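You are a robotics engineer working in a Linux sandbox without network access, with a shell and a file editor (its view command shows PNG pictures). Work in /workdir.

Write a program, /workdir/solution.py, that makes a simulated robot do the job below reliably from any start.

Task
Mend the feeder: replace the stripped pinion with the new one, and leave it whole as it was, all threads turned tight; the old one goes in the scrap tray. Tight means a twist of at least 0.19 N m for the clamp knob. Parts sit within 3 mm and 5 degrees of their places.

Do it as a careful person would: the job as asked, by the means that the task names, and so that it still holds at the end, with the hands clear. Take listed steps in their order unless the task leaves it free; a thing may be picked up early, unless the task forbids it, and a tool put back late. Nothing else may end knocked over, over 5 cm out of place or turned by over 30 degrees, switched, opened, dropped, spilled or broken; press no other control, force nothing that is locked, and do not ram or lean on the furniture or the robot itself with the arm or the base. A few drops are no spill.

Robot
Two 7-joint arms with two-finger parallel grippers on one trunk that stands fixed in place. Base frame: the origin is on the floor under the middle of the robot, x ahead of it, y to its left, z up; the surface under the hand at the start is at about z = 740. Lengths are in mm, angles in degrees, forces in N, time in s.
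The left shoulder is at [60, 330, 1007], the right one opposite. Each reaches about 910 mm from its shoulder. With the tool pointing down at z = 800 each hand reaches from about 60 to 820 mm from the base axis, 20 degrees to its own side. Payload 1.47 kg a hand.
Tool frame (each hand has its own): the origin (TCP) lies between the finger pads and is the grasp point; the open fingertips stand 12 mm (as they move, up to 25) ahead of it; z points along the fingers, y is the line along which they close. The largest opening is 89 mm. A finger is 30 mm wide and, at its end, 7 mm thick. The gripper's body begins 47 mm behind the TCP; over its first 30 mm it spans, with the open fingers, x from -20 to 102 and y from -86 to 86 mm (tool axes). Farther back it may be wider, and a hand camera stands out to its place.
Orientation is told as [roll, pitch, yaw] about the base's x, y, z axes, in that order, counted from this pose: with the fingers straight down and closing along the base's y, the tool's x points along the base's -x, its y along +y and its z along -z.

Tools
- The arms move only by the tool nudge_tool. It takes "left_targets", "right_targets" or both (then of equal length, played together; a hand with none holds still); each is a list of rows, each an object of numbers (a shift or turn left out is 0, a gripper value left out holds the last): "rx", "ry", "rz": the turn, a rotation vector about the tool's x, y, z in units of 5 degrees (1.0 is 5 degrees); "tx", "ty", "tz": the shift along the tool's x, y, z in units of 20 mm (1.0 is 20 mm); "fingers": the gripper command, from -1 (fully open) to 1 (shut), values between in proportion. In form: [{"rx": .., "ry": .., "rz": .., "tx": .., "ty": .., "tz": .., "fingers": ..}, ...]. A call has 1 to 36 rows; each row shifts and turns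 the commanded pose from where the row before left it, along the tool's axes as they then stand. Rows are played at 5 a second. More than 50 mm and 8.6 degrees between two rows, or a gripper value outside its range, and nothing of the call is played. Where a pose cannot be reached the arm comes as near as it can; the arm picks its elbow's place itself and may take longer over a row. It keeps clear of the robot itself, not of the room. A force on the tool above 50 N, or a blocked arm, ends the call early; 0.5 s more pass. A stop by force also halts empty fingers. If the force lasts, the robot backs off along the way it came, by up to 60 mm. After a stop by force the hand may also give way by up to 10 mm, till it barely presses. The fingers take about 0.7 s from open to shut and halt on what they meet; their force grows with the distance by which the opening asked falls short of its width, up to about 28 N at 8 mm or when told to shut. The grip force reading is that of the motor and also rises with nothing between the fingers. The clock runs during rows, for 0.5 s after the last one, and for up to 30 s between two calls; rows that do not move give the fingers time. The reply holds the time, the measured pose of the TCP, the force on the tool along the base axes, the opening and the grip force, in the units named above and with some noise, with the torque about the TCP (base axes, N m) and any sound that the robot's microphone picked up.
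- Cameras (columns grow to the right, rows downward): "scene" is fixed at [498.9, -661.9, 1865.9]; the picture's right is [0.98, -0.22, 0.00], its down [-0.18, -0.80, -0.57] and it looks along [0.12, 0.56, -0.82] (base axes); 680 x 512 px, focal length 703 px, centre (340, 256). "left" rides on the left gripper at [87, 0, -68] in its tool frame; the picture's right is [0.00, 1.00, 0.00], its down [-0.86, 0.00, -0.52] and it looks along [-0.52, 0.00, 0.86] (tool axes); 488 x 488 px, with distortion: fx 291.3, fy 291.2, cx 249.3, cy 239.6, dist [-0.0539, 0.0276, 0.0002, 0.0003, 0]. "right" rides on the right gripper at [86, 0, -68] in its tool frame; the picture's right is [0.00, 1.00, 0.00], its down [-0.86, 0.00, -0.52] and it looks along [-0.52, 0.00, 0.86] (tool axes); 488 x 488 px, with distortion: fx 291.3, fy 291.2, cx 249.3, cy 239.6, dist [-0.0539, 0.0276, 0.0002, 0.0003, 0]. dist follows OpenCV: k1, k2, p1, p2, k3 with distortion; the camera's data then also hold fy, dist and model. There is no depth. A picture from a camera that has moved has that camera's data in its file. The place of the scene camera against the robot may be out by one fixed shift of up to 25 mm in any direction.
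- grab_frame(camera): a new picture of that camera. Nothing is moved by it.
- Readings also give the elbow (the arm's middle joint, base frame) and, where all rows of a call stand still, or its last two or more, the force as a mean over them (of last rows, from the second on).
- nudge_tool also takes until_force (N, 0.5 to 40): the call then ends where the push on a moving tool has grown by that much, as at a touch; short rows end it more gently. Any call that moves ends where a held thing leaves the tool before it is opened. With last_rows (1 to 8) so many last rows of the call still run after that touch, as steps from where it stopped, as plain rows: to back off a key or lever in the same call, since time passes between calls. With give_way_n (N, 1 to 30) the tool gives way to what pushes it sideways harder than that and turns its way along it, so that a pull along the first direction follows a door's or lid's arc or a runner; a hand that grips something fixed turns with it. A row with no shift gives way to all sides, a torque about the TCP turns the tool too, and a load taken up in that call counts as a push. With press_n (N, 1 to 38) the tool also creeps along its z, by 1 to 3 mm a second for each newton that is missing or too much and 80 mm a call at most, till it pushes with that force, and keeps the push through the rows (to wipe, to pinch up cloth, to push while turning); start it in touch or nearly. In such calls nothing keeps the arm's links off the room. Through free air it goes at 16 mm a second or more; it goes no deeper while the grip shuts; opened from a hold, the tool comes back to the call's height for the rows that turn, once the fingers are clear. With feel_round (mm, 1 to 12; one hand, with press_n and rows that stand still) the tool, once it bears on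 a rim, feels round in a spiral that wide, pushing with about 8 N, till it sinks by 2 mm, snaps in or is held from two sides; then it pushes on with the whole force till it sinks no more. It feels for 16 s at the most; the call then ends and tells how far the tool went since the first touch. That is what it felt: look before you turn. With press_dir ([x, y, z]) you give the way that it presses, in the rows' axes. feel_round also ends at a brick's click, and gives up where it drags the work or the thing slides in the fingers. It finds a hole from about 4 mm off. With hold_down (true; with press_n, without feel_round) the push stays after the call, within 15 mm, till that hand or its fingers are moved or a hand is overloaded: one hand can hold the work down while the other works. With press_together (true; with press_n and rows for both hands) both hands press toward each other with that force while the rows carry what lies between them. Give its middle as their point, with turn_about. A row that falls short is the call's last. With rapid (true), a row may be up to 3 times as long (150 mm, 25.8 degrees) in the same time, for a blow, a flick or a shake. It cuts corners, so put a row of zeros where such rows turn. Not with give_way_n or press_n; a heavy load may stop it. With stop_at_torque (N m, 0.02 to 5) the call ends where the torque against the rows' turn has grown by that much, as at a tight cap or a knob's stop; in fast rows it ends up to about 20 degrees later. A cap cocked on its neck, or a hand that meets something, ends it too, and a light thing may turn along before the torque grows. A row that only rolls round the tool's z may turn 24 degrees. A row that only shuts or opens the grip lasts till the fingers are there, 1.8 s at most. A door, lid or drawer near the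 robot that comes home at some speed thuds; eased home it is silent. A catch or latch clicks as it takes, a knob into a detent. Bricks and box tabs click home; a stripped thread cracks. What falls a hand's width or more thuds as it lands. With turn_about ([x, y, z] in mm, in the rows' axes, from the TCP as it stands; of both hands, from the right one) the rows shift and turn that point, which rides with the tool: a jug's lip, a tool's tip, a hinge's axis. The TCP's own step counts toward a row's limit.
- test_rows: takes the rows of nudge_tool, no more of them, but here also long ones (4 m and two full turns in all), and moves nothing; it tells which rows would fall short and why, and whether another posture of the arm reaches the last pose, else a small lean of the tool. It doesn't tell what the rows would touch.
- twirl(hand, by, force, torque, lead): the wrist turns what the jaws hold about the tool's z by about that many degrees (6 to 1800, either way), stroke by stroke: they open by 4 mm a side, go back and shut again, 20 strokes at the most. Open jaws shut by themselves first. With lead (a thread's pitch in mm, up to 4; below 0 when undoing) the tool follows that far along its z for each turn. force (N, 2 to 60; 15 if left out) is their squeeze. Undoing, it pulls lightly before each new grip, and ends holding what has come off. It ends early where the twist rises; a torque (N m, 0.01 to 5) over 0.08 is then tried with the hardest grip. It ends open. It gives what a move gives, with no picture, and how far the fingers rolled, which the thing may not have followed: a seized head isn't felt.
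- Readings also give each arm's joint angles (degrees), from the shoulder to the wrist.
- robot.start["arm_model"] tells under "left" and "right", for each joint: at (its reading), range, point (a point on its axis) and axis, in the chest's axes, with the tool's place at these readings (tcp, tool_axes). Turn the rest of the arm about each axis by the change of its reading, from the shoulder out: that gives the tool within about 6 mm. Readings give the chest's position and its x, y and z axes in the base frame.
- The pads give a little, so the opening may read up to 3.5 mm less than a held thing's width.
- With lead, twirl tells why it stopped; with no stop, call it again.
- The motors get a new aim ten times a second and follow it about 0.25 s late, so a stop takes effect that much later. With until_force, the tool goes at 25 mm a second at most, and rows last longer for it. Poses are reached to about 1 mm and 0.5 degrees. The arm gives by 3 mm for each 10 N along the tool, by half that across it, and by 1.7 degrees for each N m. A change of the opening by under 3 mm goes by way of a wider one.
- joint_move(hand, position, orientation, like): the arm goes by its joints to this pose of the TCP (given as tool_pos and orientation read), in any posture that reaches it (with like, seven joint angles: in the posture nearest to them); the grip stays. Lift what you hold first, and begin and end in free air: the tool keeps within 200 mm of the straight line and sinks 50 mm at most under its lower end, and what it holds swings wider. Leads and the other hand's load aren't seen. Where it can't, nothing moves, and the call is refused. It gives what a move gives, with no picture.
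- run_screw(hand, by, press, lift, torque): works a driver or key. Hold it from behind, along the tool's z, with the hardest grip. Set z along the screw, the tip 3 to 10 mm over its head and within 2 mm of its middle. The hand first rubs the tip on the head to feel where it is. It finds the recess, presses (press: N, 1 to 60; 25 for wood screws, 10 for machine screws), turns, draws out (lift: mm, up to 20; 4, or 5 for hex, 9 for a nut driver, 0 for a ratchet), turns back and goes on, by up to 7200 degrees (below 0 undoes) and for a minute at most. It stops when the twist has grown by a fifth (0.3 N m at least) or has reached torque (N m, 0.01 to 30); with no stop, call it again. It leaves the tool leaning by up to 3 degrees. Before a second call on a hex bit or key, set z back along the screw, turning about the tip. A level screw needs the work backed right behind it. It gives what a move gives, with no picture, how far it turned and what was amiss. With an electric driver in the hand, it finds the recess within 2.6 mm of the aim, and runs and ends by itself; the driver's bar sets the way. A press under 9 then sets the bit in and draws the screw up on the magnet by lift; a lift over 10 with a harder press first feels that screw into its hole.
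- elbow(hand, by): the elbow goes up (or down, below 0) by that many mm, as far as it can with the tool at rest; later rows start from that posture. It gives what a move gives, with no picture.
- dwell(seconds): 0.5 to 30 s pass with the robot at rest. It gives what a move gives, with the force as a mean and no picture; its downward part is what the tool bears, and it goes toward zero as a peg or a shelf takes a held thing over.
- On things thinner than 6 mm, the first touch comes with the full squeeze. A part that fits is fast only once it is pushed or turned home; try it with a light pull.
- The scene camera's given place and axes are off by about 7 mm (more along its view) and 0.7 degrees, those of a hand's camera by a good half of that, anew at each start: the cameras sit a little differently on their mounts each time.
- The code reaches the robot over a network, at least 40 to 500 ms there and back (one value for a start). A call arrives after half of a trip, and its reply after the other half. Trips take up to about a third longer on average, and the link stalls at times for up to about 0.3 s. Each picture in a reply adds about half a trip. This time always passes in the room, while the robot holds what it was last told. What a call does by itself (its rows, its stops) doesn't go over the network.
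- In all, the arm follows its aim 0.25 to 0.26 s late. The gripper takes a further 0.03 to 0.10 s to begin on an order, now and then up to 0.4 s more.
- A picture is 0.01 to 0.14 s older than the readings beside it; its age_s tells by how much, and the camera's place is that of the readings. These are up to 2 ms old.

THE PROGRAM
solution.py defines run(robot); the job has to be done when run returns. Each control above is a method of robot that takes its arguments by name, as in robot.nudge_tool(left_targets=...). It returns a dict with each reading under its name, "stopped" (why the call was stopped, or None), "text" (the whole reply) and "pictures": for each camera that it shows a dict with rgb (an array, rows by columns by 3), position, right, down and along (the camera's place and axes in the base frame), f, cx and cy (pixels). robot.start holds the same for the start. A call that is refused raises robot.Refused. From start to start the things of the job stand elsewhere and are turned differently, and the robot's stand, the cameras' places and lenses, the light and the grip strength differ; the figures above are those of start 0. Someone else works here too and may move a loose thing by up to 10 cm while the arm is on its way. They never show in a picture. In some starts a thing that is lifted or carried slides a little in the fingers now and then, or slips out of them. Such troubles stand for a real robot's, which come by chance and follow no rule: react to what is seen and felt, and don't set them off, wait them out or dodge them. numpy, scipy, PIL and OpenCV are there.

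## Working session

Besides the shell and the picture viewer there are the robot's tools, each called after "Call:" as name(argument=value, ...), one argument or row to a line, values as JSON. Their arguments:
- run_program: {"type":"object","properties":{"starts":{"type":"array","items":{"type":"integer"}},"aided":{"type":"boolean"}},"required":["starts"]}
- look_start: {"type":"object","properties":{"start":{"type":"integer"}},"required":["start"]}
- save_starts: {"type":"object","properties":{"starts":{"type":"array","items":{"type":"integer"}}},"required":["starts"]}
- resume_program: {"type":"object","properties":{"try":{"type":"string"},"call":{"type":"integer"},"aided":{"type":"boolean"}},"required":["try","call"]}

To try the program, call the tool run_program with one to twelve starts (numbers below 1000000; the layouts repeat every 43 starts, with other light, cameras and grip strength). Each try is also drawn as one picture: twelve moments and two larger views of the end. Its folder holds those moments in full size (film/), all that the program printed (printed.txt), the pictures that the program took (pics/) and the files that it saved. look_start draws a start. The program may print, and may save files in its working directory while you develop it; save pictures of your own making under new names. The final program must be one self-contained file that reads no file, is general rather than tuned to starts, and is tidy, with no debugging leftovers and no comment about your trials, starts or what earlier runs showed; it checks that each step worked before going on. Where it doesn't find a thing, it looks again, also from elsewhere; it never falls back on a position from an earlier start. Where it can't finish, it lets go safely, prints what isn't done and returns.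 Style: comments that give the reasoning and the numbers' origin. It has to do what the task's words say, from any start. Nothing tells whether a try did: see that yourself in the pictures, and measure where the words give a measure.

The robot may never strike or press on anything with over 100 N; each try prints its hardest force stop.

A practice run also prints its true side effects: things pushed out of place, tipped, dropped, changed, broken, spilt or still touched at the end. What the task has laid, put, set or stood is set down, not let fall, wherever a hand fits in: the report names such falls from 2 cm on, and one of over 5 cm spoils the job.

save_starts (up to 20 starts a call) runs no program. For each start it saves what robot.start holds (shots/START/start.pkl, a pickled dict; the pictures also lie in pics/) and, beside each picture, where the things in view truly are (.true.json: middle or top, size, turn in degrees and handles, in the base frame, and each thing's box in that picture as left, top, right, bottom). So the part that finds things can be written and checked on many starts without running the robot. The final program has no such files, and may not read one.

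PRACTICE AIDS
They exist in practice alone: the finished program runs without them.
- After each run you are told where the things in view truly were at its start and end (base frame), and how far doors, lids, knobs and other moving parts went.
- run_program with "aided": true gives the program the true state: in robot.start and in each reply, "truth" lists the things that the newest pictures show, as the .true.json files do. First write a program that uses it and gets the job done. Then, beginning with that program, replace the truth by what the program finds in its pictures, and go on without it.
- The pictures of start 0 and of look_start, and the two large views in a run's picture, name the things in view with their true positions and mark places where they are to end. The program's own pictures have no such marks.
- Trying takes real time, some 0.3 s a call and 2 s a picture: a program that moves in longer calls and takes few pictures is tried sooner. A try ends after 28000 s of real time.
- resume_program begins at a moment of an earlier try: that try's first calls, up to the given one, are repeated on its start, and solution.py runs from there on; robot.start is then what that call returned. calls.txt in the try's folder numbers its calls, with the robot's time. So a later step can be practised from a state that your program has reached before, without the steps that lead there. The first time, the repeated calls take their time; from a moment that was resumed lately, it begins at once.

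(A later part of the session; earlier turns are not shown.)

View /workdir/dev/m1.png

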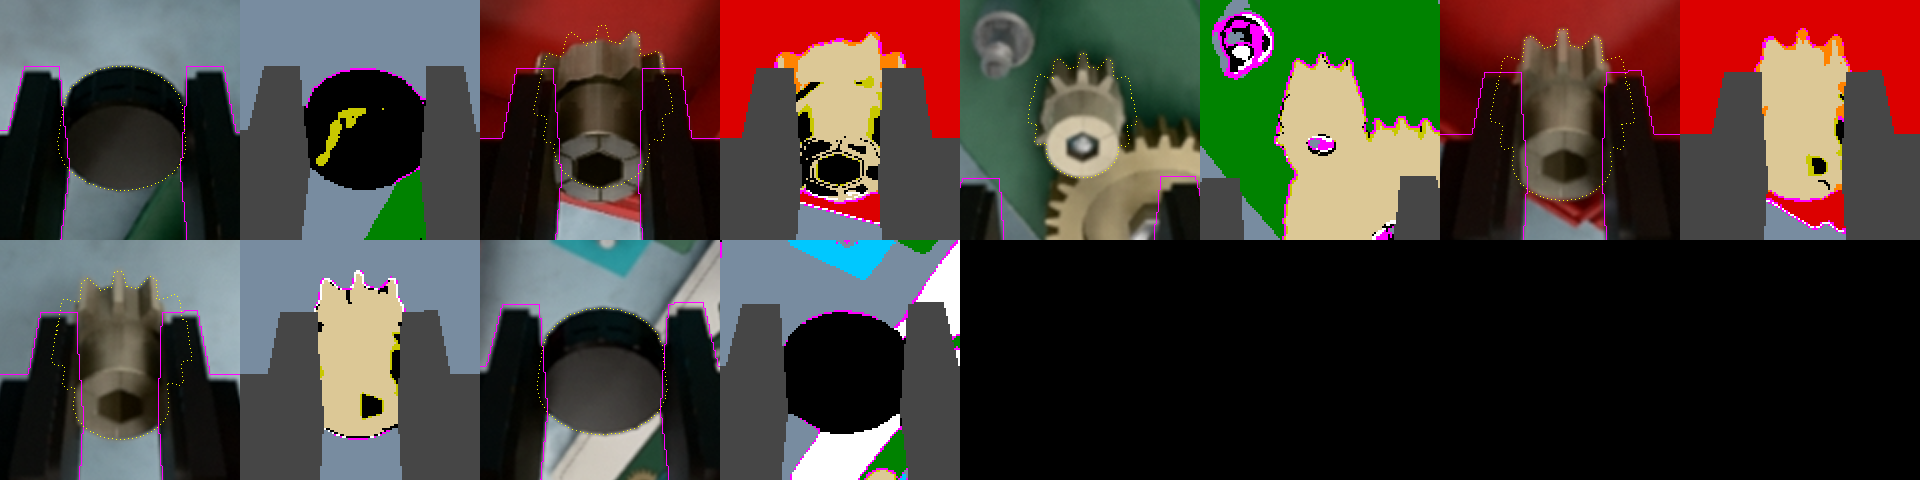

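```bash
cd /workdir && wc -l src/*.py dev/debug.py && cat src/1_head.py src/2_models.py
```

```text
  104 src/1_head.py
  144 src/2_models.py
  279 src/3_vision.py
  125 src/4_arm.py
  304 src/5_bench.py
  489 src/6_job.py
   71 dev/debug.py
 1516 total
"""Mend the feeder: knobs off, bridge off, pinion changed, bridge on, knobs tight.

Lengths are in mm, angles in degrees, forces in N.  Sizes of the parts were
measured in rectified close-ups; sizes of the robot come from its description.
Everything is located by fitting solid models to outlines in the hand cameras.
"""
import itertools
import re

import cv2
import numpy as np
from scipy.ndimage import maximum_filter1d
from scipy.optimize import least_squares
from scipy.spatial.transform import Rotation

BENCH = 740.0
UP = np.array([0.0, 0.0, 1.0])


class Trouble(Exception):
    """A step did not work."""


# ---------------------------------------------------------------- geometry

def turn(vector):
    """Rotation matrix of a rotation vector."""
    return cv2.Rodrigues(np.radians(np.asarray(vector, float)))[0]


def turn_of(matrix):
    return Rotation.from_matrix(matrix).as_rotvec(degrees=True)


def spin(angle):
    return turn([0, 0, angle])


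def wrap(angle, period=360.0):
    return (angle + period / 2) % period - period / 2


def heading(vector):
    return np.degrees(np.arctan2(vector[1], vector[0]))


def norm(vectors):
    return np.linalg.norm(vectors, axis=-1)


class Pose:
    """A frame: its origin p and its axes, the columns of R."""

    def __init__(self, p=(0, 0, 0), R=np.eye(3)):
        self.p, self.R = np.array(p, float), np.array(R, float)

    def __call__(self, points):
        return np.asarray(points, float) @ self.R.T + self.p

    def __matmul__(self, other):
        return Pose(self(other.p), self.R @ other.R)

    def inverse(self):
        return Pose(-self.p @ self.R, self.R.T)

    def shifted(self, by):
        return Pose(self.p + by, self.R)

    def raised(self, by):
        return self.shifted(by * UP)

    def at_height(self, z):
        return self.raised(z - self.p[2])

    @property
    def yaw(self):
        return heading(self.R[:, 0])

    @property
    def tilt(self):
        return np.degrees(np.arccos(np.clip(self.R[2, 2], -1, 1)))


def prism(outline, low, high):
    return np.array([[x, y, z] for z in (low, high) for x, y in outline], float)


def box(x, y, z):
    return np.array(list(itertools.product(x, y, z)), float)


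def circle(radius, count=24):
    angles = np.arange(count) * 2 * np.pi / count
    return radius * np.c_[np.cos(angles), np.sin(angles)]


def gear(teeth, root, tip, root_width, tip_width, low, high):
    """Convex pieces of a spur gear with a tooth along x."""
    tooth = prism([(r, s * w / 2) for r, w in ((root - 0.5, root_width), (tip, tip_width))
                   for s in (-1, 1)], low, high)
    return ([prism(circle(root, 2 * teeth), low, high)]
            + [tooth @ spin(360 * k / teeth).T for k in range(teeth)])


def surface(pieces, spacing=7.0):
    """Points that fill convex pieces, for tests of clearance."""
    points = [np.linspace(a, b, int(norm(b - a) / spacing) + 2)
              for piece in pieces for a, b in itertools.combinations(piece, 2)]
    points = np.concatenate(list(pieces) + points)
    return points[np.unique(np.round(points / spacing), axis=0, return_index=True)[1]]


class Block:
    """An obstacle: the box round some points of a frame."""

    def __init__(self, pose, points):
        low, high = np.min(points, 0), np.max(points, 0)
        self.local, self.half = (pose @ Pose((low + high) / 2)).inverse(), (high - low) / 2

    def distance(self, points):
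        out = abs(self.local(points)) - self.half
        return norm(np.maximum(out, 0)) + np.minimum(out.max(-1), 0)


# ---------------------------------------------------------------- models

FINGERS_DOWN = np.diag([-1.0, 1.0, -1.0])
WIDE = 89.0
TIP = 25.0    # fingertips ahead of the TCP, at openings up to 34 mm


def finger_pieces(opening):
    """Convex pieces of both fingers in the tool frame."""
    tip = np.interp(opening, [34, 45, 60, 89], [TIP, 23.7, 21.3, 12])
    inner = opening / 2
    finger = [box((-15, 15), (inner, inner + 7), (tip - 50, tip)),
              box((-15, 15), (inner, inner + 13), (tip - 50, tip - 18)),
              np.r_[box((-15, 15), (inner + 1, inner + 22), (tip - 44,)),
                    box((-15, 15), (inner + 1, 60 + 0.3 * opening), (-68,))]]
    return finger + [piece * [1, -1, 1] for piece in finger]


PALM = box((-21, 27), (-50, 50), (-60, -47))
# Gripper body, wrist, the box on its back, the camera and its bracket.
HAND = surface([np.r_[box((-21, 21), (-42, 42), (-47,)), box((-42, 42), (-52, 52), (-160,))],
                prism(circle(58, 8), -310, -160), box((-60, -25), (-28, 28), (-145, -82)),
                box((72, 116), (-18, 18), (-105, -57)),
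                np.r_[box((75, 100), (-8, 8), (-90,)), box((30, 50), (-8, 8), (-150,))]], 12.0)

# The feeder's frame lies on the bench under its middle, x from the wheel towards the pinion.
DECK = 58.0           # top of the deck, where the pinion sits
POSTS = 88.0          # shoulders of the posts, where the bridge sits
CLAMP = 95.0          # top of the bridge's plate, where the knobs sit
STUDS = (66.0, -66.0)
SHAFT = 30.0
AXLE = -17.25         # 47.25 from the shaft: 12 and 30 teeth of module 2.25
HOUSING = [box((-79, 79), (-41.5, 41.5), (54, 57.7)), box((-74.6, 74.6), (-41.7, 41.7), (0, 3)),
           box((-72, 72), (-38, 38), (2, 55))]
WHEEL = gear(30, 31.3, 35.5, 4.3, 1.7, 59.2, 70.1)

# The frame of a loose part lies in the middle of its underside.
PINION = gear(12, 11.2, 15.2, 3.5, 1.7, 0, 12) + [prism(circle(9.5), 0, 26)]
KNOB = [np.r_[prism(circle(13.1), 5, 15), prism(circle(12), 5, 16)], prism(circle(7.5, 12), 0, 6)]
BRIDGE = [box((-79, 79), (-13, 13), (0, 7))] + [box((-47.5, 47.5), (9 * s, 13 * s), (0, 16)) for s in (-1, 1)]
TRAY = [box((-55, 55), (-50, 50), (0, 4))] + [
    piece * [s, s, 1] for s in (-1, 1) for piece in (     # two walls, a lip and a handle on either side
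        box((-55, 55), (46, 50), (0, 30)), box((51, 55), (-50, 50), (0, 30)),
        box((-55, 55), (46, 54), (26, 30)), box((51, 64), (-50, 50), (21, 28)))]

# Boxes round all that is fixed on the feeder: housing, feet, wheel, axle, shaft, posts and studs.
FRAME = ([box((-79, 79), (-42, 42), (0, DECK)), box((-96, 96), (-14, 14), (0, 8))]
         + [box((-34, 34), (-13, 13), (DECK, 70)) @ spin(a).T + [AXLE, 0, 0] for a in range(0, 180, 45)]
         + [box((x - r, x + r), (-r, r), (DECK, top)) for x, r, top in
            [(AXLE, 5, 100), (SHAFT, 4, 82)] + [(x, *size) for x in STUDS for size in ((7, POSTS), (3, 102))]])

# A leaflet is a card 420 wide that leans back by about 28 degrees; its frame lies in the middle of its foot.
CARD = box((0, 150), (-215, 215), (-80, 310))
CARD_LEAN = Pose(R=turn([0, 28, 0]))


class Part:
    """A loose thing: its model, and where it is thought to be.

    period: the turn about its axis after which it fits, and can be gripped, as before.
    rests:  the tilts in which it can lie on the bench.
    bands:  the heights between which it is gripped when it stands, and when it has fallen over.
    """

    def __init__(self, name, pieces, colour, period, rests=(0,), bands=None):
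        self.name, self.pieces, self.colour = name, pieces, colour
        self.period, self.rests, self.bands = period, rests, bands
        self.corners = np.concatenate(pieces)
        self.points = surface(pieces)
        self.size = np.ptp(self.corners, axis=0)
        self.middle = self.size[2] / 2 * UP
        self.round = period < 180
        self.pose, self.seat = None, None
        self.known = False      # False while pose is only the place where it was last seen

    def solid(self, pose=None):
        return [(pose or self.pose)(piece) for piece in self.pieces]

    def blocks(self):
        return [Block(self.pose, piece) for piece in ([self.corners] if self.round else self.pieces)]

    def bottom(self, pose=None):
        return (pose or self.pose)(self.corners)[:, 2].min()

    def resting(self, spot, axes, level=BENCH):
        """The pose with these axes whose middle is over the spot and whose lowest point is on the level."""
        pose = Pose(spot - axes @ self.middle, axes)
        return pose.raised(level - self.bottom(pose))

    def near_seat(self, within):
        return bool(self.seat) and norm(self.pose.p - self.seat.p) < within and self.pose.tilt < 2 * within

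    def alike(self, pose):
        return [pose @ Pose(R=spin(angle)) for angle in range(0, 360, self.period)]

    def grip_yaws(self):
        if not self.round:
            return self.pose.yaw + np.array([0, 180])
        if 8 < self.pose.tilt < 172:      # on its side: across the rim, or from end to end
            return heading(self.pose.R[:, 2]) + np.array([0, 180, 90, 270][:4 if 65 < self.pose.tilt < 115 else 2])
        return self.pose.yaw + np.arange(0, 360, self.period)

    def grip(self, yaw, pitch=0, aside=0):
        """The tool's pose for gripping it, and its width between the fingers.

        pitch leans the hand about the line of closing, camera up; aside shifts it along the pads.
        """
        standing = self.pose.tilt <= 8
        low, high = self.bands[0 if standing else 1]
        axes = spin(yaw) @ FINGERS_DOWN @ turn([0, pitch, 0])
        aim = self.pose((low + high) / 2 * UP)
        between = self.corners[self.corners[:, 2] >= low] if standing else self.corners
        across = (self.pose(between) - aim) @ axes[:, 1]
        # The lower corner of a leaning finger must stay above the floor: first slide the pads, then raise them.
        room = aim[2] - self.bottom() - (low if standing else 2)
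        sin, cos = np.sin(np.radians(pitch)), np.cos(np.radians(pitch))
        depth = (high - low) / 2
        if pitch:
            aside -= np.clip((15 * abs(sin) + depth * cos - room) / abs(sin), 0, 9) * np.sign(sin)
        dip = 15 * abs(sin) + aside * sin + depth * cos
        place = aim + axes @ [-aside, (across.min() + across.max()) / 2, depth - TIP]
        return Pose(place, axes).raised(max(0, dip - room)), np.ptp(across)
```

```bash
cd /workdir && cat src/3_vision.py src/4_arm.py
```

```text
# ---------------------------------------------------------------- pictures

BENCH_RGB = np.array([130.0, 150.0, 157.0])   # pictures are balanced to make the bench this colour

# Ranges of hue, saturation and value in a balanced picture: first the plain colour, then how it
# looks in glare or in the red glow of the tray.
COLOURS = {
    "green": [((115, 168), (0.22, 1), (12, 255))],
    "teal": [((176, 200), (0.48, 1), (35, 400)), ((174, 191), (0.25, 1), (135, 400))],
    "orange": [((9, 32), (0.55, 1), (28, 400)), ((8, 28), (0.3, 1), (150, 400))],
    "red": [((-25, 7), (0.45, 1), (30, 400)), ((-25, 7), (0.25, 1), (130, 400))],
    "beige": [((29, 70), (0.10, 0.55), (35, 400)), ((14, 60), (0.2, 0.9), (30, 400))],
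    "brass": [((28, 85), (0.15, 1), (18, 400))],
    "black": [((0, 360), (0, 1), (0, 24)), ((0, 360), (0, 0.28), (0, 42)), ((-140, 100), (0, 0.28), (0, 75)),
              ((0, 360), (0, 0.09), (0, 75)), ((-20, 70), (0, 0.12), (0, 125))],
    "paper": [((-25, 110), (0.025, 0.22), (95, 400))],
    "bench": [((150, 250), (0.02, 0.45), (50, 400))],
}


def has_colour(rgb, name, shades=None):
    hue, sat, value = np.moveaxis(cv2.cvtColor(rgb, cv2.COLOR_RGB2HSV), -1, 0)
    return np.any([((hue - h0) % 360 <= h1 - h0) & (sat >= s0) & (sat <= s1) & (value >= v0) & (value <= v1)
                   for (h0, h1), (s0, s1), (v0, v1) in COLOURS[name][:shades]], axis=0)


def sample(image, pixels):
    """Values of an image at a 2-D array of places; 0 outside it."""
    pixels = np.clip(pixels, -9, 4000).astype(np.float32)
    return cv2.remap(image, pixels, None, cv2.INTER_LINEAR)


def camera_pose(picture):
    u, _, v = np.linalg.svd(np.array([picture[k] for k in ("right", "down", "along")]).T)
    return Pose(picture["position"], u @ v)


class View:
    """One picture of a hand camera.

    mount is that camera's error on its mount (shift, then turn, in its own
    axes); the array is shared by all its views and corrected in place.
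    """

    def __init__(self, picture, seat, mount, tool, opening):
        self.mount, self.tool, self.opening = mount, tool, opening
        self.nominal = tool @ seat
        self.focal = np.array([picture["f"], picture.get("fy", picture["f"])])
        self.centre = np.array([picture["cx"], picture["cy"]])
        self.dist = np.array(picture.get("dist", np.zeros(5)), float)
        self.rgb = picture["rgb"].astype(np.float32)
        self.shape = self.rgb.shape[:2]
        red, green, blue = self.rgb.reshape(-1, 3).T
        bench = (green > 75) & (red > 0.72 * green) & (red < 0.97 * green) & (blue > 0.92 * green)
        if bench.mean() > 0.05:
            self.rgb *= BENCH_RGB / np.median(self.rgb.reshape(-1, 3)[bench], axis=0)
        self.smooth = cv2.GaussianBlur(self.rgb, (0, 0), 0.8)
        self.find_hand()

    def find_hand(self):
        """Marks the pixels that the hand itself covers."""
        self.own = self.draw([self.tool(piece) for piece in finger_pieces(self.opening) + [PALM]])
        self.masks = {}

    def camera(self):
        return self.nominal @ Pose(self.mount[:3], turn(self.mount[3:]))

    def flat(self, points):
        """Undistorted image coordinates at unit focal length."""
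        local = self.camera().inverse()(points)
        return local[..., :2] / np.maximum(local[..., 2:], 5.0)

    def distort(self, flat):
        r2 = np.minimum((flat ** 2).sum(-1, keepdims=True), 2.0)
        k1, k2, p1, p2, k3 = self.dist
        bent = (flat * (1 + r2 * (k1 + r2 * (k2 + r2 * k3)))
                + 2 * flat[..., :1] * flat[..., 1:] * [p1, p2] + (r2 + 2 * flat ** 2) * [p2, p1])
        return bent * self.focal + self.centre

    def project(self, points):
        return self.distort(self.flat(points))

    def on_level(self, pixels, z):
        """Where the rays of these pixels meet the height z."""
        pixels = np.asarray(pixels, float)
        flat = (pixels - self.centre) / self.focal
        for _ in range(5):
            flat = flat + (pixels - self.distort(flat)) / self.focal
        camera = self.camera()
        rays = np.concatenate([flat, np.ones_like(flat[..., :1])], -1) @ camera.R.T
        return camera.p + rays * (z - camera.p[2]) / np.minimum(rays[..., 2:], -1e-3)

    def clear(self, pixels):
        """Which pixels are in the picture and not behind the hand itself."""
        col, row = np.moveaxis(np.round(pixels).astype(int), -1, 0)
        inside = (col > 1) & (row > 1) & (col < self.shape[1] - 2) & (row < self.shape[0] - 2)
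        return inside & ~self.own[row * inside, col * inside]

    def mask(self, colour):
        if colour not in self.masks:
            self.masks[colour] = has_colour(self.smooth, colour) & ~self.own
        return self.masks[colour]

    def draw(self, pieces, margin=0):
        """Mask of the pixels that convex pieces cover, or come within a margin of."""
        mask = np.zeros(self.shape, np.uint8)
        for piece in pieces:
            hull = cv2.convexHull(self.flat(piece).astype(np.float32))[:, 0]
            share = np.linspace(0, 1, 4, endpoint=False)[:, None]
            rim = hull[:, None] + share * (np.roll(hull, -1, 0) - hull)[:, None]
            pixels = np.clip(self.distort(rim.reshape(-1, 2)), -3000, 3000)
            cv2.fillPoly(mask, [np.round(8 * pixels).astype(np.int32)], 1, shift=3)
        return cv2.dilate(mask, np.ones((2 * margin + 1,) * 2)) > 0

    def outline(self, pieces, pose):
        """Points of a solid (its own frame) on its outline, and the outward normals in the picture."""
        points, normals, hulls = [], [], []
        for piece in pieces:
            flat = self.flat(pose(piece)) * self.focal
            order = cv2.convexHull(flat.astype(np.float32), returnPoints=False)[:, 0]
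            following = np.roll(order, -1)
            sides = flat[following] - flat[order]
            lengths = norm(sides) + 1e-9
            outward = sides[:, ::-1] * [1, -1] / lengths[:, None]
            ends = np.cumsum(lengths)
            along = np.arange(1.0, ends[-1], max(2.0, ends[-1] / 250))
            side = np.searchsorted(ends, along)
            share = ((ends[side] - along) / lengths[side])[:, None]
            points.append(share * piece[order[side]] + (1 - share) * piece[following[side]])
            normals.append(outward[side])
            hulls.append((outward, (outward * flat[order]).sum(1)))
        points, normals = np.concatenate(points), np.concatenate(normals)
        beside = self.flat(pose(points)) * self.focal + 1.5 * normals
        free = np.all([(beside @ n.T - d).max(1) > 0 for n, d in hulls], axis=0)
        return points[free], normals[free]

    def edges(self, pieces, pose, colour, reach, any_edge):
        """Pairs outline points with the nearest place, within reach pixels, where the colour ends.

        With any_edge, another sharp edge will do where glare has taken the colour away.
        Gives the points, their normals, those places, and the share of the visible outline that found one.
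        """
        points, normals = self.outline(pieces, pose)
        pixels = self.project(pose(points))
        seen = self.clear(pixels) & self.clear(pixels + 4 * normals)
        points, normals, pixels = points[seen], normals[seen], pixels[seen]
        if not len(points):
            return points, normals, pixels, 0.0
        steps = np.arange(-reach - 1.5, reach + 1.6, 0.5)
        profile = sample(self.smooth, pixels[:, None] + steps[:, None] * normals[:, None])
        hit, jump = has_colour(profile, colour), norm(profile[:, 5:] - profile[:, :-5])
        ends = hit[:, :-5] & hit[:, 2:-3] & ~hit[:, 3:-2] & ~hit[:, 5:] & (jump > 10)
        sharp = any_edge & (jump > 18) & (jump == maximum_filter1d(jump, 7))
        sharp[:, [0, -1]] = False
        offsets = steps[2:-3] + 0.25
        doubt = abs(offsets) + np.where(ends, 0, np.where(sharp, reach, np.inf))
        pixels = pixels + offsets[doubt.argmin(1), None] * normals
        # The true edge is where the colours on both sides mix evenly, whatever the thresholds were.
        steps = np.linspace(-2.5, 2.5, 11)
        for _ in range(2):
            profile = sample(self.rgb, pixels[:, None] + steps[:, None] * normals[:, None])
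            contrast = profile[:, 0] - profile[:, -1]
            mix = np.einsum("nkc,nc->nk", profile - profile[:, -1:], contrast) / (norm(contrast) ** 2 + 1)[:, None]
            pixels = pixels + 0.5 * (np.clip(mix, 0, 1).sum(1) - 5.5)[:, None] * normals
        found = (ends | sharp).any(1) & (norm(contrast) > 18)
        return points[found], normals[found], pixels[found], found.mean()


def fit(scene, start, spread, reaches, any_edge=False):
    """Adjusts parameters until the outlines of solids lie on the edges in the pictures.

    scene(parameters) lists (view, pieces, pose, colour).  spread says how far
    each parameter is expected from start.  Gives the parameters and the share
    of each outline that ends up within about a pixel of an edge.
    """
    start = np.array(start, float)
    values = np.r_[start, 0.0]       # the last one takes up the even swelling of outlines by blur
    for reach in reaches:
        pairs = [view.edges(*solid, reach, any_edge) for view, *solid in scene(values[:-1])]

        def misfits(v):
            return [((view.project(pose(points)) - pixels) * normals).sum(1) + v[-1]
                    for (view, _, pose, _), (points, normals, pixels, _) in zip(scene(v[:-1]), pairs)]

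        values = least_squares(lambda v: np.concatenate(misfits(v) + [(v[:-1] - start) / spread, 6 * v[-1:]]),
                               values, loss="soft_l1", f_scale=reach / 8, max_nfev=12).x
    shares = [pair[3] * np.mean(abs(gap) < 1.2) if len(gap) else 0.0 for gap, pair in zip(misfits(values), pairs)]
    return values[:-1], np.array(shares)


def refine(part, pose, views, spread, reaches=(8, 4, 2), axes=np.eye(3)):
    """Fits a part's pose.  spread: the shifts along the axes and turns about them that are likely; 0 holds one."""
    free = np.flatnonzero(spread[:5 if part.pieces is KNOB else 6])      # a knob looks the same at any yaw
    middle = pose(part.middle)

    def moved(values):
        change = np.zeros(6)
        change[free] = values
        turned = turn(axes @ change[3:]) @ pose.R
        return Pose(middle + axes @ change[:3] - turned @ part.middle, turned)

    values, shares = fit(lambda v: [(view, part.pieces, moved(v), part.colour) for view in views],
                         np.zeros(len(free)), np.array(spread, float)[free], reaches, any_edge=True)
    return moved(values), shares.mean()


def blobs(mask):
    """The connected patches of a mask, without specks and thin lines."""
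    mask = cv2.morphologyEx(mask.astype(np.uint8), cv2.MORPH_OPEN, np.ones((3, 3)))
    count, labels, stats, _ = cv2.connectedComponentsWithStats(cv2.morphologyEx(mask, cv2.MORPH_CLOSE, np.ones((5, 5))))
    return [labels == k for k in range(1, count) if stats[k, cv2.CC_STAT_AREA] > 60]


def pixels_of(mask):
    return cv2.findNonZero(mask.astype(np.uint8))[:, 0] if mask.any() else np.zeros((1, 2))


def overlap(first, second):
    return np.count_nonzero(first & second) / max(np.count_nonzero(first | second), 1)


def triangulate(views, pixels):
    """The point nearest to the rays of one pixel in each view."""
    origins = np.array([view.camera().p for view in views])
    rays = np.array([view.on_level(pixel, BENCH) for view, pixel in zip(views, pixels)]) - origins
    across = np.eye(3) - rays[:, None] * rays[:, :, None] / norm(rays)[:, None, None] ** 2
    return np.linalg.lstsq(across.sum(0), np.einsum("nij,nj->i", across, origins), rcond=None)[0]


def recognise(part, views, patches, level):
    """The pose in which a part best makes these patches in two views, and how well it does (0 to 1)."""
    centres = [pixels_of(patch).mean(0) for patch in patches]

    def shapes(pose):
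        return [view.draw(part.solid(pose)) & ~view.own for view in views]

    def likeness(pose):
        return np.mean([overlap(shape, patch) for shape, patch in zip(shapes(pose), patches)])

    def centred(axes):
        middle = triangulate(views, centres)
        drawn = shapes(Pose(middle - axes @ part.middle, axes))
        middle = triangulate(views, [view.project(middle) + centre - pixels_of(shape).mean(0)
                                     for view, centre, shape in zip(views, centres, drawn)])
        return Pose(middle - axes @ part.middle, axes)

    guesses = []
    for tilt in part.rests:
        yaws = np.arange(0, 30, 6) if part.round and tilt % 180 == 0 else np.arange(0, 180, 10)
        for half in (0, 180)[:2 if tilt % 180 else 1]:
            guesses.append(max((centred(spin(yaw + half) @ turn([tilt, 0, 0])) for yaw in yaws), key=likeness))

    def best(starts, spread):
        fits = [refine(part, pose, views, spread, (12, 6, 3, 2)) for pose in starts]
        note("recognise", part.name, [v.name for v in views], [(round(p.tilt), round(part.bottom(p), 1), round(s, 2), round(likeness(p), 2)) for p, s in fits])
        return max([((share + likeness(pose)) / 2, pose) for pose, share in fits], key=lambda f: f[0], default=(0, None))

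    # Resting on the level below it, its height and tilt are given, which tells top from bottom.
    # Only if that fits clearly worse is it taken to lie on something else.
    score, pose = best([part.resting(g(part.middle), g.R, level) for g in guesses], (9, 9, 0, 0, 0, 15))
    if score < 0.85 and len(part.rests) > 1:
        free_score, free_pose = best(guesses, (9, 9, 9, 9, 9, 15))
        if free_score > score + 0.08 and part.bottom(free_pose) > BENCH - 3:
            score, pose = free_score, free_pose
    return score, pose


def with_bore_aligned(pose, views):
    """The teeth repeat every 30 degrees, the hexagon every 60: turns a pinion's frame so that x meets a corner.

    On a circle between the bore's flats (4.2 mm) and corners (4.85 mm), the corners are the dark places.
    """
    ring = np.c_[circle(4.5, 72), np.full(72, 26.0)]
    wave = np.cos(6 * np.arctan2(ring[:, 1], ring[:, 0]))
    light = sum(np.log(sample(view.rgb, view.project(pose(ring))[None])[0].sum(1) + 1) @ wave for view in views)
    note("bore", round(light, 2))
    return pose @ Pose(R=spin(30 if light > 0 else 0))


# ---------------------------------------------------------------- arms

def tool_pose(p, yaw, lean=(0, 0, 0)):
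    """Fingers down, turned by yaw, then leant about a level axis."""
    return Pose(p, turn(lean) @ spin(yaw) @ FINGERS_DOWN)


def lean_of(axis):
    """The shortest turn from straight up to this axis."""
    side = np.cross(UP, axis)
    return side / (norm(side) + 1e-12) * np.degrees(np.arctan2(norm(side), axis[2]))


class Link:
    """The robot and its latest readings."""

    def __init__(self, robot):
        self.robot, self.readings = robot, robot.start

    def call(self, control, **arguments):
        try:
            reply = getattr(self.robot, control)(**arguments)
        except self.robot.Refused as refusal:
            raise Trouble(f"{control} was refused: {refusal}")
        if "left_tool_pos" in reply:
            self.readings = reply
        return reply


class Arm:
    def __init__(self, link, side):
        self.link, self.side = link, side
        self.sign = 1 if side == "left" else -1
        self.shoulder = np.array([60.0, 330.0 * self.sign, link.readings["chest position"][2]])
        self.seat = None
        self.mount = np.zeros(6)

    def read(self, name):
        return np.array(self.link.readings[f"{self.side}_{name}"], float)

    @property
    def tool(self):
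        turned = Rotation.from_euler("xyz", self.read("orientation"), degrees=True).as_matrix()
        return Pose(self.read("tool_pos"), turned @ FINGERS_DOWN)

    @property
    def opening(self):
        return float(self.read("grip_width"))

    def coordinates(self, pose=None):
        """Place, lean and yaw of a pose (or the present one), the yaw wound as the last joint is."""
        middle = self.sign * (175 + (0 if pose else self.read("joint angles")[6]))
        pose = pose or self.tool
        lean = lean_of(-pose.R[:, 2])
        yaw = heading((turn(-lean) @ pose.R @ FINGERS_DOWN)[:, 0])
        return np.r_[pose.p, lean, middle + wrap(yaw - middle)]

    def wrist(self, pose):
        """The wrist lies 247 mm behind the TCP and 76 mm aside, on the side that faces the shoulder or the bench."""
        aside = (self.shoulder - pose.p) * [1, 1, 0] @ pose.R
        return pose(np.r_[76 * aside[:2] / (norm(aside[:2]) + 1e-9), -247])

    def stretch(self, pose):
        """Distance from shoulder to wrist as a share of the straight arm (298 + 351 mm)."""
        return norm(self.wrist(pose) - self.shoulder) / 649

    def reaches(self, pose):
        """The range of yaw is what the last joint allows all over the bench."""
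        return 0.4 < self.stretch(pose) < 0.975 and 38 <= self.sign * self.coordinates(pose)[6] <= 301

    def play(self, rows, **options):
        """Plays rows; tells why they were stopped, if they were."""
        for first in range(0, len(rows), 36):
            reply = self.link.call("nudge_tool", **{f"{self.side}_targets": rows[first:first + 36]}, **options)
            if "left the tool" in (reply["stopped"] or ""):
                raise Trouble("a part slipped out of the fingers")
            if reply["stopped"]:
                return reply["stopped"]
            if "out of reach" in reply["text"]:
                return "out of reach"
        return None

    def rows(self, poses, step):
        """Rows that lead straight from pose to pose, by at most step mm and 8 degrees each."""
        rows, here = [], self.tool
        for pose in poses:
            change = here.inverse() @ pose
            twist = turn_of(change.R)
            count = int(max(norm(change.p) / step, norm(twist) / 8)) + 1
            for k in range(count):
                values = np.r_[change.p @ turn(twist * k / count) / 20, twist / 5] / count
                rows.append(dict(zip(("tx", "ty", "tz", "rx", "ry", "rz"), values.tolist())))
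            here = pose
        return rows

    def move(self, *poses, step=30.0, **options):
        return self.play(self.rows(poses, step), **options)

    def settle(self, pose, within=0.5):
        """The joints move in jumps of about a millimetre but are read finely: aim again until near."""
        for attempt in range(14):
            here = self.tool
            gap, twist = pose.p - here.p, turn_of(here.R.T @ pose.R)
            if max(norm(gap[:2]), 0.6 * abs(gap[2]), norm(twist)) < within * max(1, attempt / 7):
                break
            self.move(Pose(here.p + 0.6 * gap, here.R @ turn(0.5 * twist)))

    def grip(self, opening):
        self.play([{"fingers": float(1 - 2 * opening / WIDE)}])

    def rest(self, seconds=0.5):
        """Stands still and gives the mean force on the tool."""
        self.link.call("dwell", seconds=seconds)
        return self.read("contact_force")

    def look(self):
        self.rest()      # so that the picture and the readings tell of the same pose
        return self.view(self.link.call("grab_frame", camera=self.side))

    def view(self, reply):
        picture = reply["pictures"][self.side]
        self.seat = self.seat or self.tool.inverse() @ camera_pose(picture)
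        return View(picture, self.seat, self.mount, self.tool, self.opening)
```

```bash
cd /workdir && cat src/5_bench.py
```

```text
# ---------------------------------------------------------------- getting about

CELL = 5.0
GRID = np.stack(np.meshgrid(np.arange(330, 1000, CELL), np.arange(-560, 560, CELL), [BENCH], indexing="ij"), -1)[:, :, 0]
CLUTTER = 30.0    # nothing loose on the bench is higher
MARGIN = 8.0      # kept to all obstacles on the way; a long move ends up to 4 mm off


class Workplace:
    """What is known of the bench, and the ways of moving over it and looking at it.

    One arm works at a time while the other waits aside.
    """

    def __init__(self, robot):
        self.link = Link(robot)
        self.arms = [Arm(self.link, side) for side in ("left", "right")]
        self.knobs = [Part("clamp knob", KNOB, "black", 30, (0, 42, 90, 180), ((6.5, 16), (5, 16))) for _ in STUDS]
        self.bridge = Part("gear bridge", BRIDGE, "teal", 180, (0, 90, 180), ((3, 16), (0, 16)))
        self.old, self.new = [Part(name, PINION, colour, 60, (0, 90, 112, 180), ((15, 26), (0, 12)))
                              for name, colour in (("stripped pinion", "beige"), ("new pinion", "orange"))]
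        self.tray = Part("scrap tray", TRAY, "red", 180)
        self.parts = self.knobs + [self.bridge, self.old, self.new, self.tray]
        self.held, self.in_hand = None, None        # the part in the fingers, and its pose in the tool frame
        self.feeder, self.card = None, None
        self.bare = np.zeros(GRID.shape[:2], bool)  # where the bench was empty when last seen

    def seat(self, x, z, yaw=0):
        return self.feeder @ Pose([x, 0, z], spin(yaw))

    # ---- obstacles

    def placed(self, but=None):
        return [part for part in self.parts if part.known and part not in (but, self.held)]

    def obstacles(self, but=None):
        return ([block for part in self.placed(but) for block in part.blocks()]
                + [Block(self.feeder, piece) for piece in FRAME if self.feeder]
                + ([Block(self.card, CARD)] if self.card else []))

    @staticmethod
    def clearance(arm, pose, points, blocks):
        """The least distance to the blocks from the hand and from further points of the tool frame."""
        body, wrist = pose(HAND), arm.wrist(pose)
        points = np.r_[body, pose(points)]
        gaps = [min(block.distance(points).min(), block.distance(wrist) - 60) for block in blocks]
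        return min(gaps + [min(body[:, 2].min(), wrist[2] - 60) - BENCH - 15])

    def travel(self, goal):
        """Goes to a pose, rising over what is in the way.  A part is carried low, where a fall does no harm."""
        arm, blocks = self.arm, self.obstacles()
        start, end = arm.coordinates(), arm.coordinates(goal)
        line = np.linspace(start, end, int(max(norm((end - start)[:2]) / 20, norm((end - start)[3:]) / 7.5)) + 2)
        points = surface(finger_pieces(arm.opening))
        if self.held:
            points = np.r_[points, self.in_hand(self.held.points)]
            line[1:-1, 2] = min(start[2], end[2])
        path = []
        for values in line:
            pose = tool_pose(values[:3], values[6], values[3:6])
            pose = pose.raised(max(0, BENCH + CLUTTER + MARGIN - pose(points)[:, 2].min()))
            while (gap := self.clearance(arm, pose, points, blocks)) < MARGIN:
                pose = pose.raised(max(MARGIN - gap, 4))
            path.append(pose)
        heights = [pose.p[2] for pose in path]
        path = [pose.at_height(max(heights[max(k - 1, 0):k + 2])) for k, pose in enumerate(path)]
        stop = arm.move(*path, goal)
        if stop == "out of reach":      # it went round the edge of its reach, which leads away from the obstacles
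            stop = arm.move(goal, until_force=8)
        if stop:
            raise Trouble(f"the {arm.side} arm was stopped: {stop}")

    def park(self):
        self.travel(tool_pose([320, 400 * self.arm.sign, 1030], 90 * self.arm.sign))

    def use(self, arm):
        if arm is not self.arm:
            self.park()
            self.arm = arm

    # ---- looking

    def on_grid(self, view, mask):
        """Which cells of the bench a view shows, and a mask's value at each."""
        hidden = view.draw([self.feeder(box((-82, 82), (-44, 44), (0, 112)))]
                           + (self.held.solid(view.tool @ self.in_hand) if self.held else []), margin=10)
        hidden |= cv2.dilate(view.own.astype(np.uint8), np.ones((15, 15))) > 0
        pixels = view.project(GRID)
        shown = (sample(np.float32(~hidden), pixels) > 0.99) & (norm(GRID - view.camera().p) < 520)
        return shown, sample(np.float32(mask), pixels) > 0.5

    def note_bench(self, view):
        shown, bare = self.on_grid(view, cv2.medianBlur(view.mask("bench").astype(np.uint8), 7))
        self.bare[shown] = bare[shown]

    def look(self):
        view = self.arm.look()
        self.note_bench(view)
        return view

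    def look_at(self, point, distance, unlike=()):
        """Takes a picture of a point, from another side than the views given.  None if there is no way."""
        blocks, options = self.obstacles(), []
        earlier = [point - view.camera().p for view in unlike]
        for arm, yaw, pitch, farther, ahead in itertools.product(
                self.arms, range(45, 300, 30), (0, 20, 40), (0, 50, 100), (0.42, 0.1)):
            # The point is to lie in the part of the picture that the fingers leave free.
            axes = spin(yaw * arm.sign) @ FINGERS_DOWN @ turn([0, pitch, 0])
            sight = axes @ [-np.sin(ahead), 0, np.cos(ahead)]
            pose = Pose(point - (distance + farther) * sight - axes @ [87, 0, -68], axes)
            if arm.reaches(pose):
                effort = abs(arm.coordinates(pose)[6] - arm.coordinates()[6]) / 3 + 120 * (arm is not self.arm)
                ray = point - np.outer(np.arange(25, distance, 10), sight)
                covered = max(0, 18 - min([18] + [block.distance(ray).min() for block in blocks]))
                alike = sum(max(0, 42 - np.degrees(np.arccos(min(sight @ other / norm(other), 1)))) for other in earlier)
                options.append((effort + 2 * pitch + farther - 30 * ahead + 15 * covered + 12 * alike, arm, pose))
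        fingers = surface(finger_pieces(WIDE))
        for _, arm, pose in sorted(options, key=lambda option: option[0]):
            if (pose(fingers)[:, 2].min() > BENCH + CLUTTER + MARGIN
                    and self.clearance(arm, pose, fingers, blocks) > CLUTTER + MARGIN):
                self.use(arm)
                self.travel(pose)
                if arm.opening < WIDE - 5:
                    arm.grip(WIDE)
                return self.look()
        return None

    # ---- the feeder, the cameras and the leaflet

    def whole_feeder(self, pose, wheel_yaw=6):
        """The solids of the whole feeder, lowest first, with their colours."""
        return ([(HOUSING, pose, "green"), (WHEEL, pose @ Pose([AXLE, 0, 0], spin(wheel_yaw)), "brass"),
                 (BRIDGE, pose.raised(POSTS), "teal")]
                + [(KNOB[:1], pose @ Pose([x, 0, CLAMP]), "black") for x in STUDS])

    def spot_feeder(self, view):
        """Tries the feeder's model on each teal patch; the drawings on the leaflet don't match it in size."""
        best = (0.0, None)
        for patch in blobs(view.mask("teal")):
            points = view.on_level(pixels_of(patch), BENCH + CLAMP + 3)
            centre, (length, width), angle = cv2.minAreaRect(points[:, :2].astype(np.float32))
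            for yaw, slide in itertools.product(angle + 90 * (width > length) + np.array([0, 180]), (-14, -7, 0, 7, 14)):
                pose = Pose([*centre, BENCH], spin(yaw)) @ Pose([slide, 0, 0])
                covered, shares = view.own, []
                for pieces, place, colour in self.whole_feeder(pose)[::-1]:
                    shape = view.draw([place(piece) for piece in pieces[:3]]) & ~covered
                    shares.append(np.count_nonzero(shape & view.mask(colour)) / (np.count_nonzero(shape) + 20))
                    covered = covered | shape
                if np.mean(shares) > best[0]:
                    best = (np.mean(shares), pose)
        note("spot", view.name, round(best[0], 2), best[1] and (best[1].p, round(best[1].yaw)))
        return best

    def find_feeder(self):
        """Searches the bench from a height that clears everything on it.  Gives the picture that shows the feeder."""
        self.arm = self.arms[1]
        for x, y in ((590, 0), (620, 200), (620, -200), (440, 150), (440, -150)):
            self.use(self.arms[y < 0])
            self.travel(tool_pose([x, y, 1035], 180 * self.arm.sign))
            view = self.arm.look()
            score, pose = self.spot_feeder(view)
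            if score > 0.55:
                self.feeder = pose
                return view
        raise Trouble("the feeder was not found")

    def calibrate(self, views):
        """Fits the feeder's pose and the errors of the cameras' mounts together.

        An error of a mount turns with the hand and the feeder doesn't, so views at several yaws tell them apart.
        """
        def scene(values):
            self.arms[0].mount[:], self.arms[1].mount[:] = values[5:11], values[11:]
            self.feeder = Pose(values[:3], spin(values[3]))
            return [(view, *solid) for view in views for solid in self.whole_feeder(self.feeder, values[4])
                    if solid[0] is not BRIDGE]

        start = np.r_[self.feeder.p[:2], BENCH, self.feeder.yaw, 6, self.arms[0].mount, self.arms[1].mount]
        values, shares = fit(scene, start, [20, 20, 1, 5, 5] + 2 * [5, 5, 5, 1, 1, 1], (24, 16, 8, 4, 2, 2))
        scene(values)
        note("calibrate", values, shares.reshape(-1, 4).mean(0))
        for view in views:
            view.find_hand()
        if shares.mean() < 0.35:
            raise Trouble("the feeder does not match its model")

    def find_card(self, views):
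        """The leaflet's foot is the straight line, 420 mm long, with bare bench before it and paper behind it."""
        bare, paper = [np.any([np.logical_and(*self.on_grid(view, view.mask(colour))) for view in views], axis=0)
                       for colour in ("bench", "paper")]
        paper &= ~bare
        offsets = np.stack(np.meshgrid(*2 * [CELL * np.arange(-48, 49)], indexing="ij"), -1)
        best = 100      # cells: a stretch of about 80 mm
        for yaw in np.arange(-60, 60, 1.5):
            depth, along = np.moveaxis(offsets @ spin(yaw)[:2, :2], -1, 0)
            behind = (depth >= 0) & (depth < 30) & (abs(along) < 210)
            around = (depth > -30) & (depth < 10) & (abs(along) < 235) & ~behind
            score = (cv2.filter2D(np.float32(paper), -1, np.float32(behind) - 2 * around, borderType=cv2.BORDER_CONSTANT)
                     - cv2.filter2D(np.float32(bare), -1, np.float32(behind), borderType=cv2.BORDER_CONSTANT))
            if score.max() > best:
                best = score.max()
                self.card = Pose(GRID.reshape(-1, 3)[score.argmax()], spin(yaw)) @ CARD_LEAN
        note("card", best, self.card and (self.card.p, round(self.card.yaw)))

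    def survey(self):
        views = [self.find_feeder()]
        self.find_card(views)
        for arm in self.arms:
            self.use(arm)
            for x, y, z, yaw, lean in ((-30, 70, 240, 90, 0), (0, 25, 160, 90, 0), (-25, 25, 160, 180, 0),
                                       (0, 10, 175, 270, 0), (-20, 20, 160, 135, 25), (-10, 30, 160, 45, 0)):
                outward = (self.feeder.p - arm.shoulder) * [1, 1, 0]
                outward /= norm(outward)
                pose = tool_pose(self.feeder.p + [x, y * arm.sign, z], yaw * arm.sign, lean * np.cross(outward, UP))
                while arm.stretch(pose) > 0.965:
                    pose = pose.shifted(-5 * outward)
                self.travel(pose)
                views.append(arm.look())
            self.calibrate(views)
            self.find_card(views)
        for view in views:
            self.note_bench(view)
        seats = [self.seat(x, CLAMP) for x in STUDS] + [self.seat(0, POSTS), self.seat(SHAFT, DECK, 30)]
        for part, seat in zip(self.knobs + [self.bridge, self.old], seats):
            part.pose, part.seat, part.known = seat, seat, True
        self.new.seat = self.old.seat
        for part in (self.tray, self.new):
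            self.find(part, views)

    # ---- loose parts

    def sightings(self, part, view, near):
        """Patches of the part's colour and about its size, each with its place, the nearest first."""
        others = [piece for other in self.placed(part) if other.colour == part.colour for piece in other.solid()]
        if part is self.old:      # brass can pass for beige
            others.append(self.seat(AXLE, 0)(prism(circle(36), DECK, 70)))
        found, plain = [], has_colour(view.smooth, part.colour, -1)
        for patch in blobs(view.mask(part.colour) & ~view.draw(others, margin=2)):
            pixel, camera = pixels_of(patch).mean(0), view.camera()
            place = view.on_level(pixel, BENCH + DECK + 15)
            if (abs(self.feeder.inverse()(place)[:2]) > (85, 45)).any():
                place = view.on_level(pixel, BENCH + 12)
            area = np.count_nonzero(patch) * (camera.inverse()(place)[2] / view.focal[0]) ** 2
            printed = self.card and Block(self.card, CARD).distance(np.linspace(camera.p, place, 60)).min() < 0
            if (0.2 < area / part.size[:2].prod() < 2.2 and plain[patch].mean() > 0.2 and not printed
                    and place[0] > 300 and abs(place[1]) < 600):
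                found.append((place, patch))
        return sorted(found, key=lambda sighting: norm(sighting[0] - near))

    def level_under(self, place):
        if (abs(self.feeder.inverse()(place)[:2]) < (79, 42)).all():
            return self.feeder.p[2] + DECK
        return BENCH + 4 * self.in_tray(place)

    def in_tray(self, place):
        return self.tray.known and (abs(self.tray.pose.inverse()(place)) < (51, 46, 30)).all()

    def examine(self, part, place):
        """Looks closely at what may be the part, from two sides or, in doubt, three.  Tells whether it is."""
        views, sighted, best = [], [], (0.5, None)
        while len(views) < 3 and best[0] < 0.75 and (view := self.look_at(place, 140 + part.size[0], views)):
            views.append(view)
            found = self.sightings(part, view, place)
            if found and norm((found[0][0] - place)[:2]) < 60:
                place, patch = found[0]
                best = max([best] + [recognise(part, (other, view), (earlier, patch), self.level_under(place))
                                     for other, earlier in sighted], key=lambda result: result[0])
                sighted.append((view, patch))
            elif not sighted:
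                break
        if pose := best[1]:
            part.pose = with_bore_aligned(pose, views) if part.pieces is PINION and pose.tilt < 8 else pose
            part.known = True
            audit("found", part)
        return part.known

    def find(self, part, views=()):
        """Finds a part: in the pictures given, then where it last was, then ever farther from there."""
        part.known = False
        last = np.r_[(part.pose or self.feeder).p[:2], BENCH]
        spots = ([self.feeder([x, y, 0]) for x, y in ((0, 70), (0, -70), (110, 0), (-110, 0))]
                 + [np.array([x, y, BENCH]) for x in (400, 580, 760) for y in range(-400, 401, 200)])
        spots = [last] + sorted(spots, key=lambda spot: norm(spot - last))
        tried = []
        for view in itertools.chain(views, (self.look_at(spot, 300) for spot in spots)):
            for place, _ in self.sightings(part, view, last) if view else []:
                if sum(norm(place - other) < 30 for other in tried) < 2:
                    tried.append(place)
                    if self.examine(part, place):
                        return
        raise Trouble(f"the {part.name} was not found")

    def confirm(self, part, view):
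        """Checks in one picture that a part is where it is thought to be, and corrects that a little."""
        pose, share = refine(part, part.pose, [view], (3, 3, 0, 0, 0, 5))
        note("confirm", part.name, view.name, round(share, 2), pose.p - part.pose.p)
        part.known = share > (0.35 if part is self.old else 0.55) and norm(pose.p - part.pose.p) < 6
        if part.known:
            part.pose = pose
        audit("confirmed", part)
        return part.known
```

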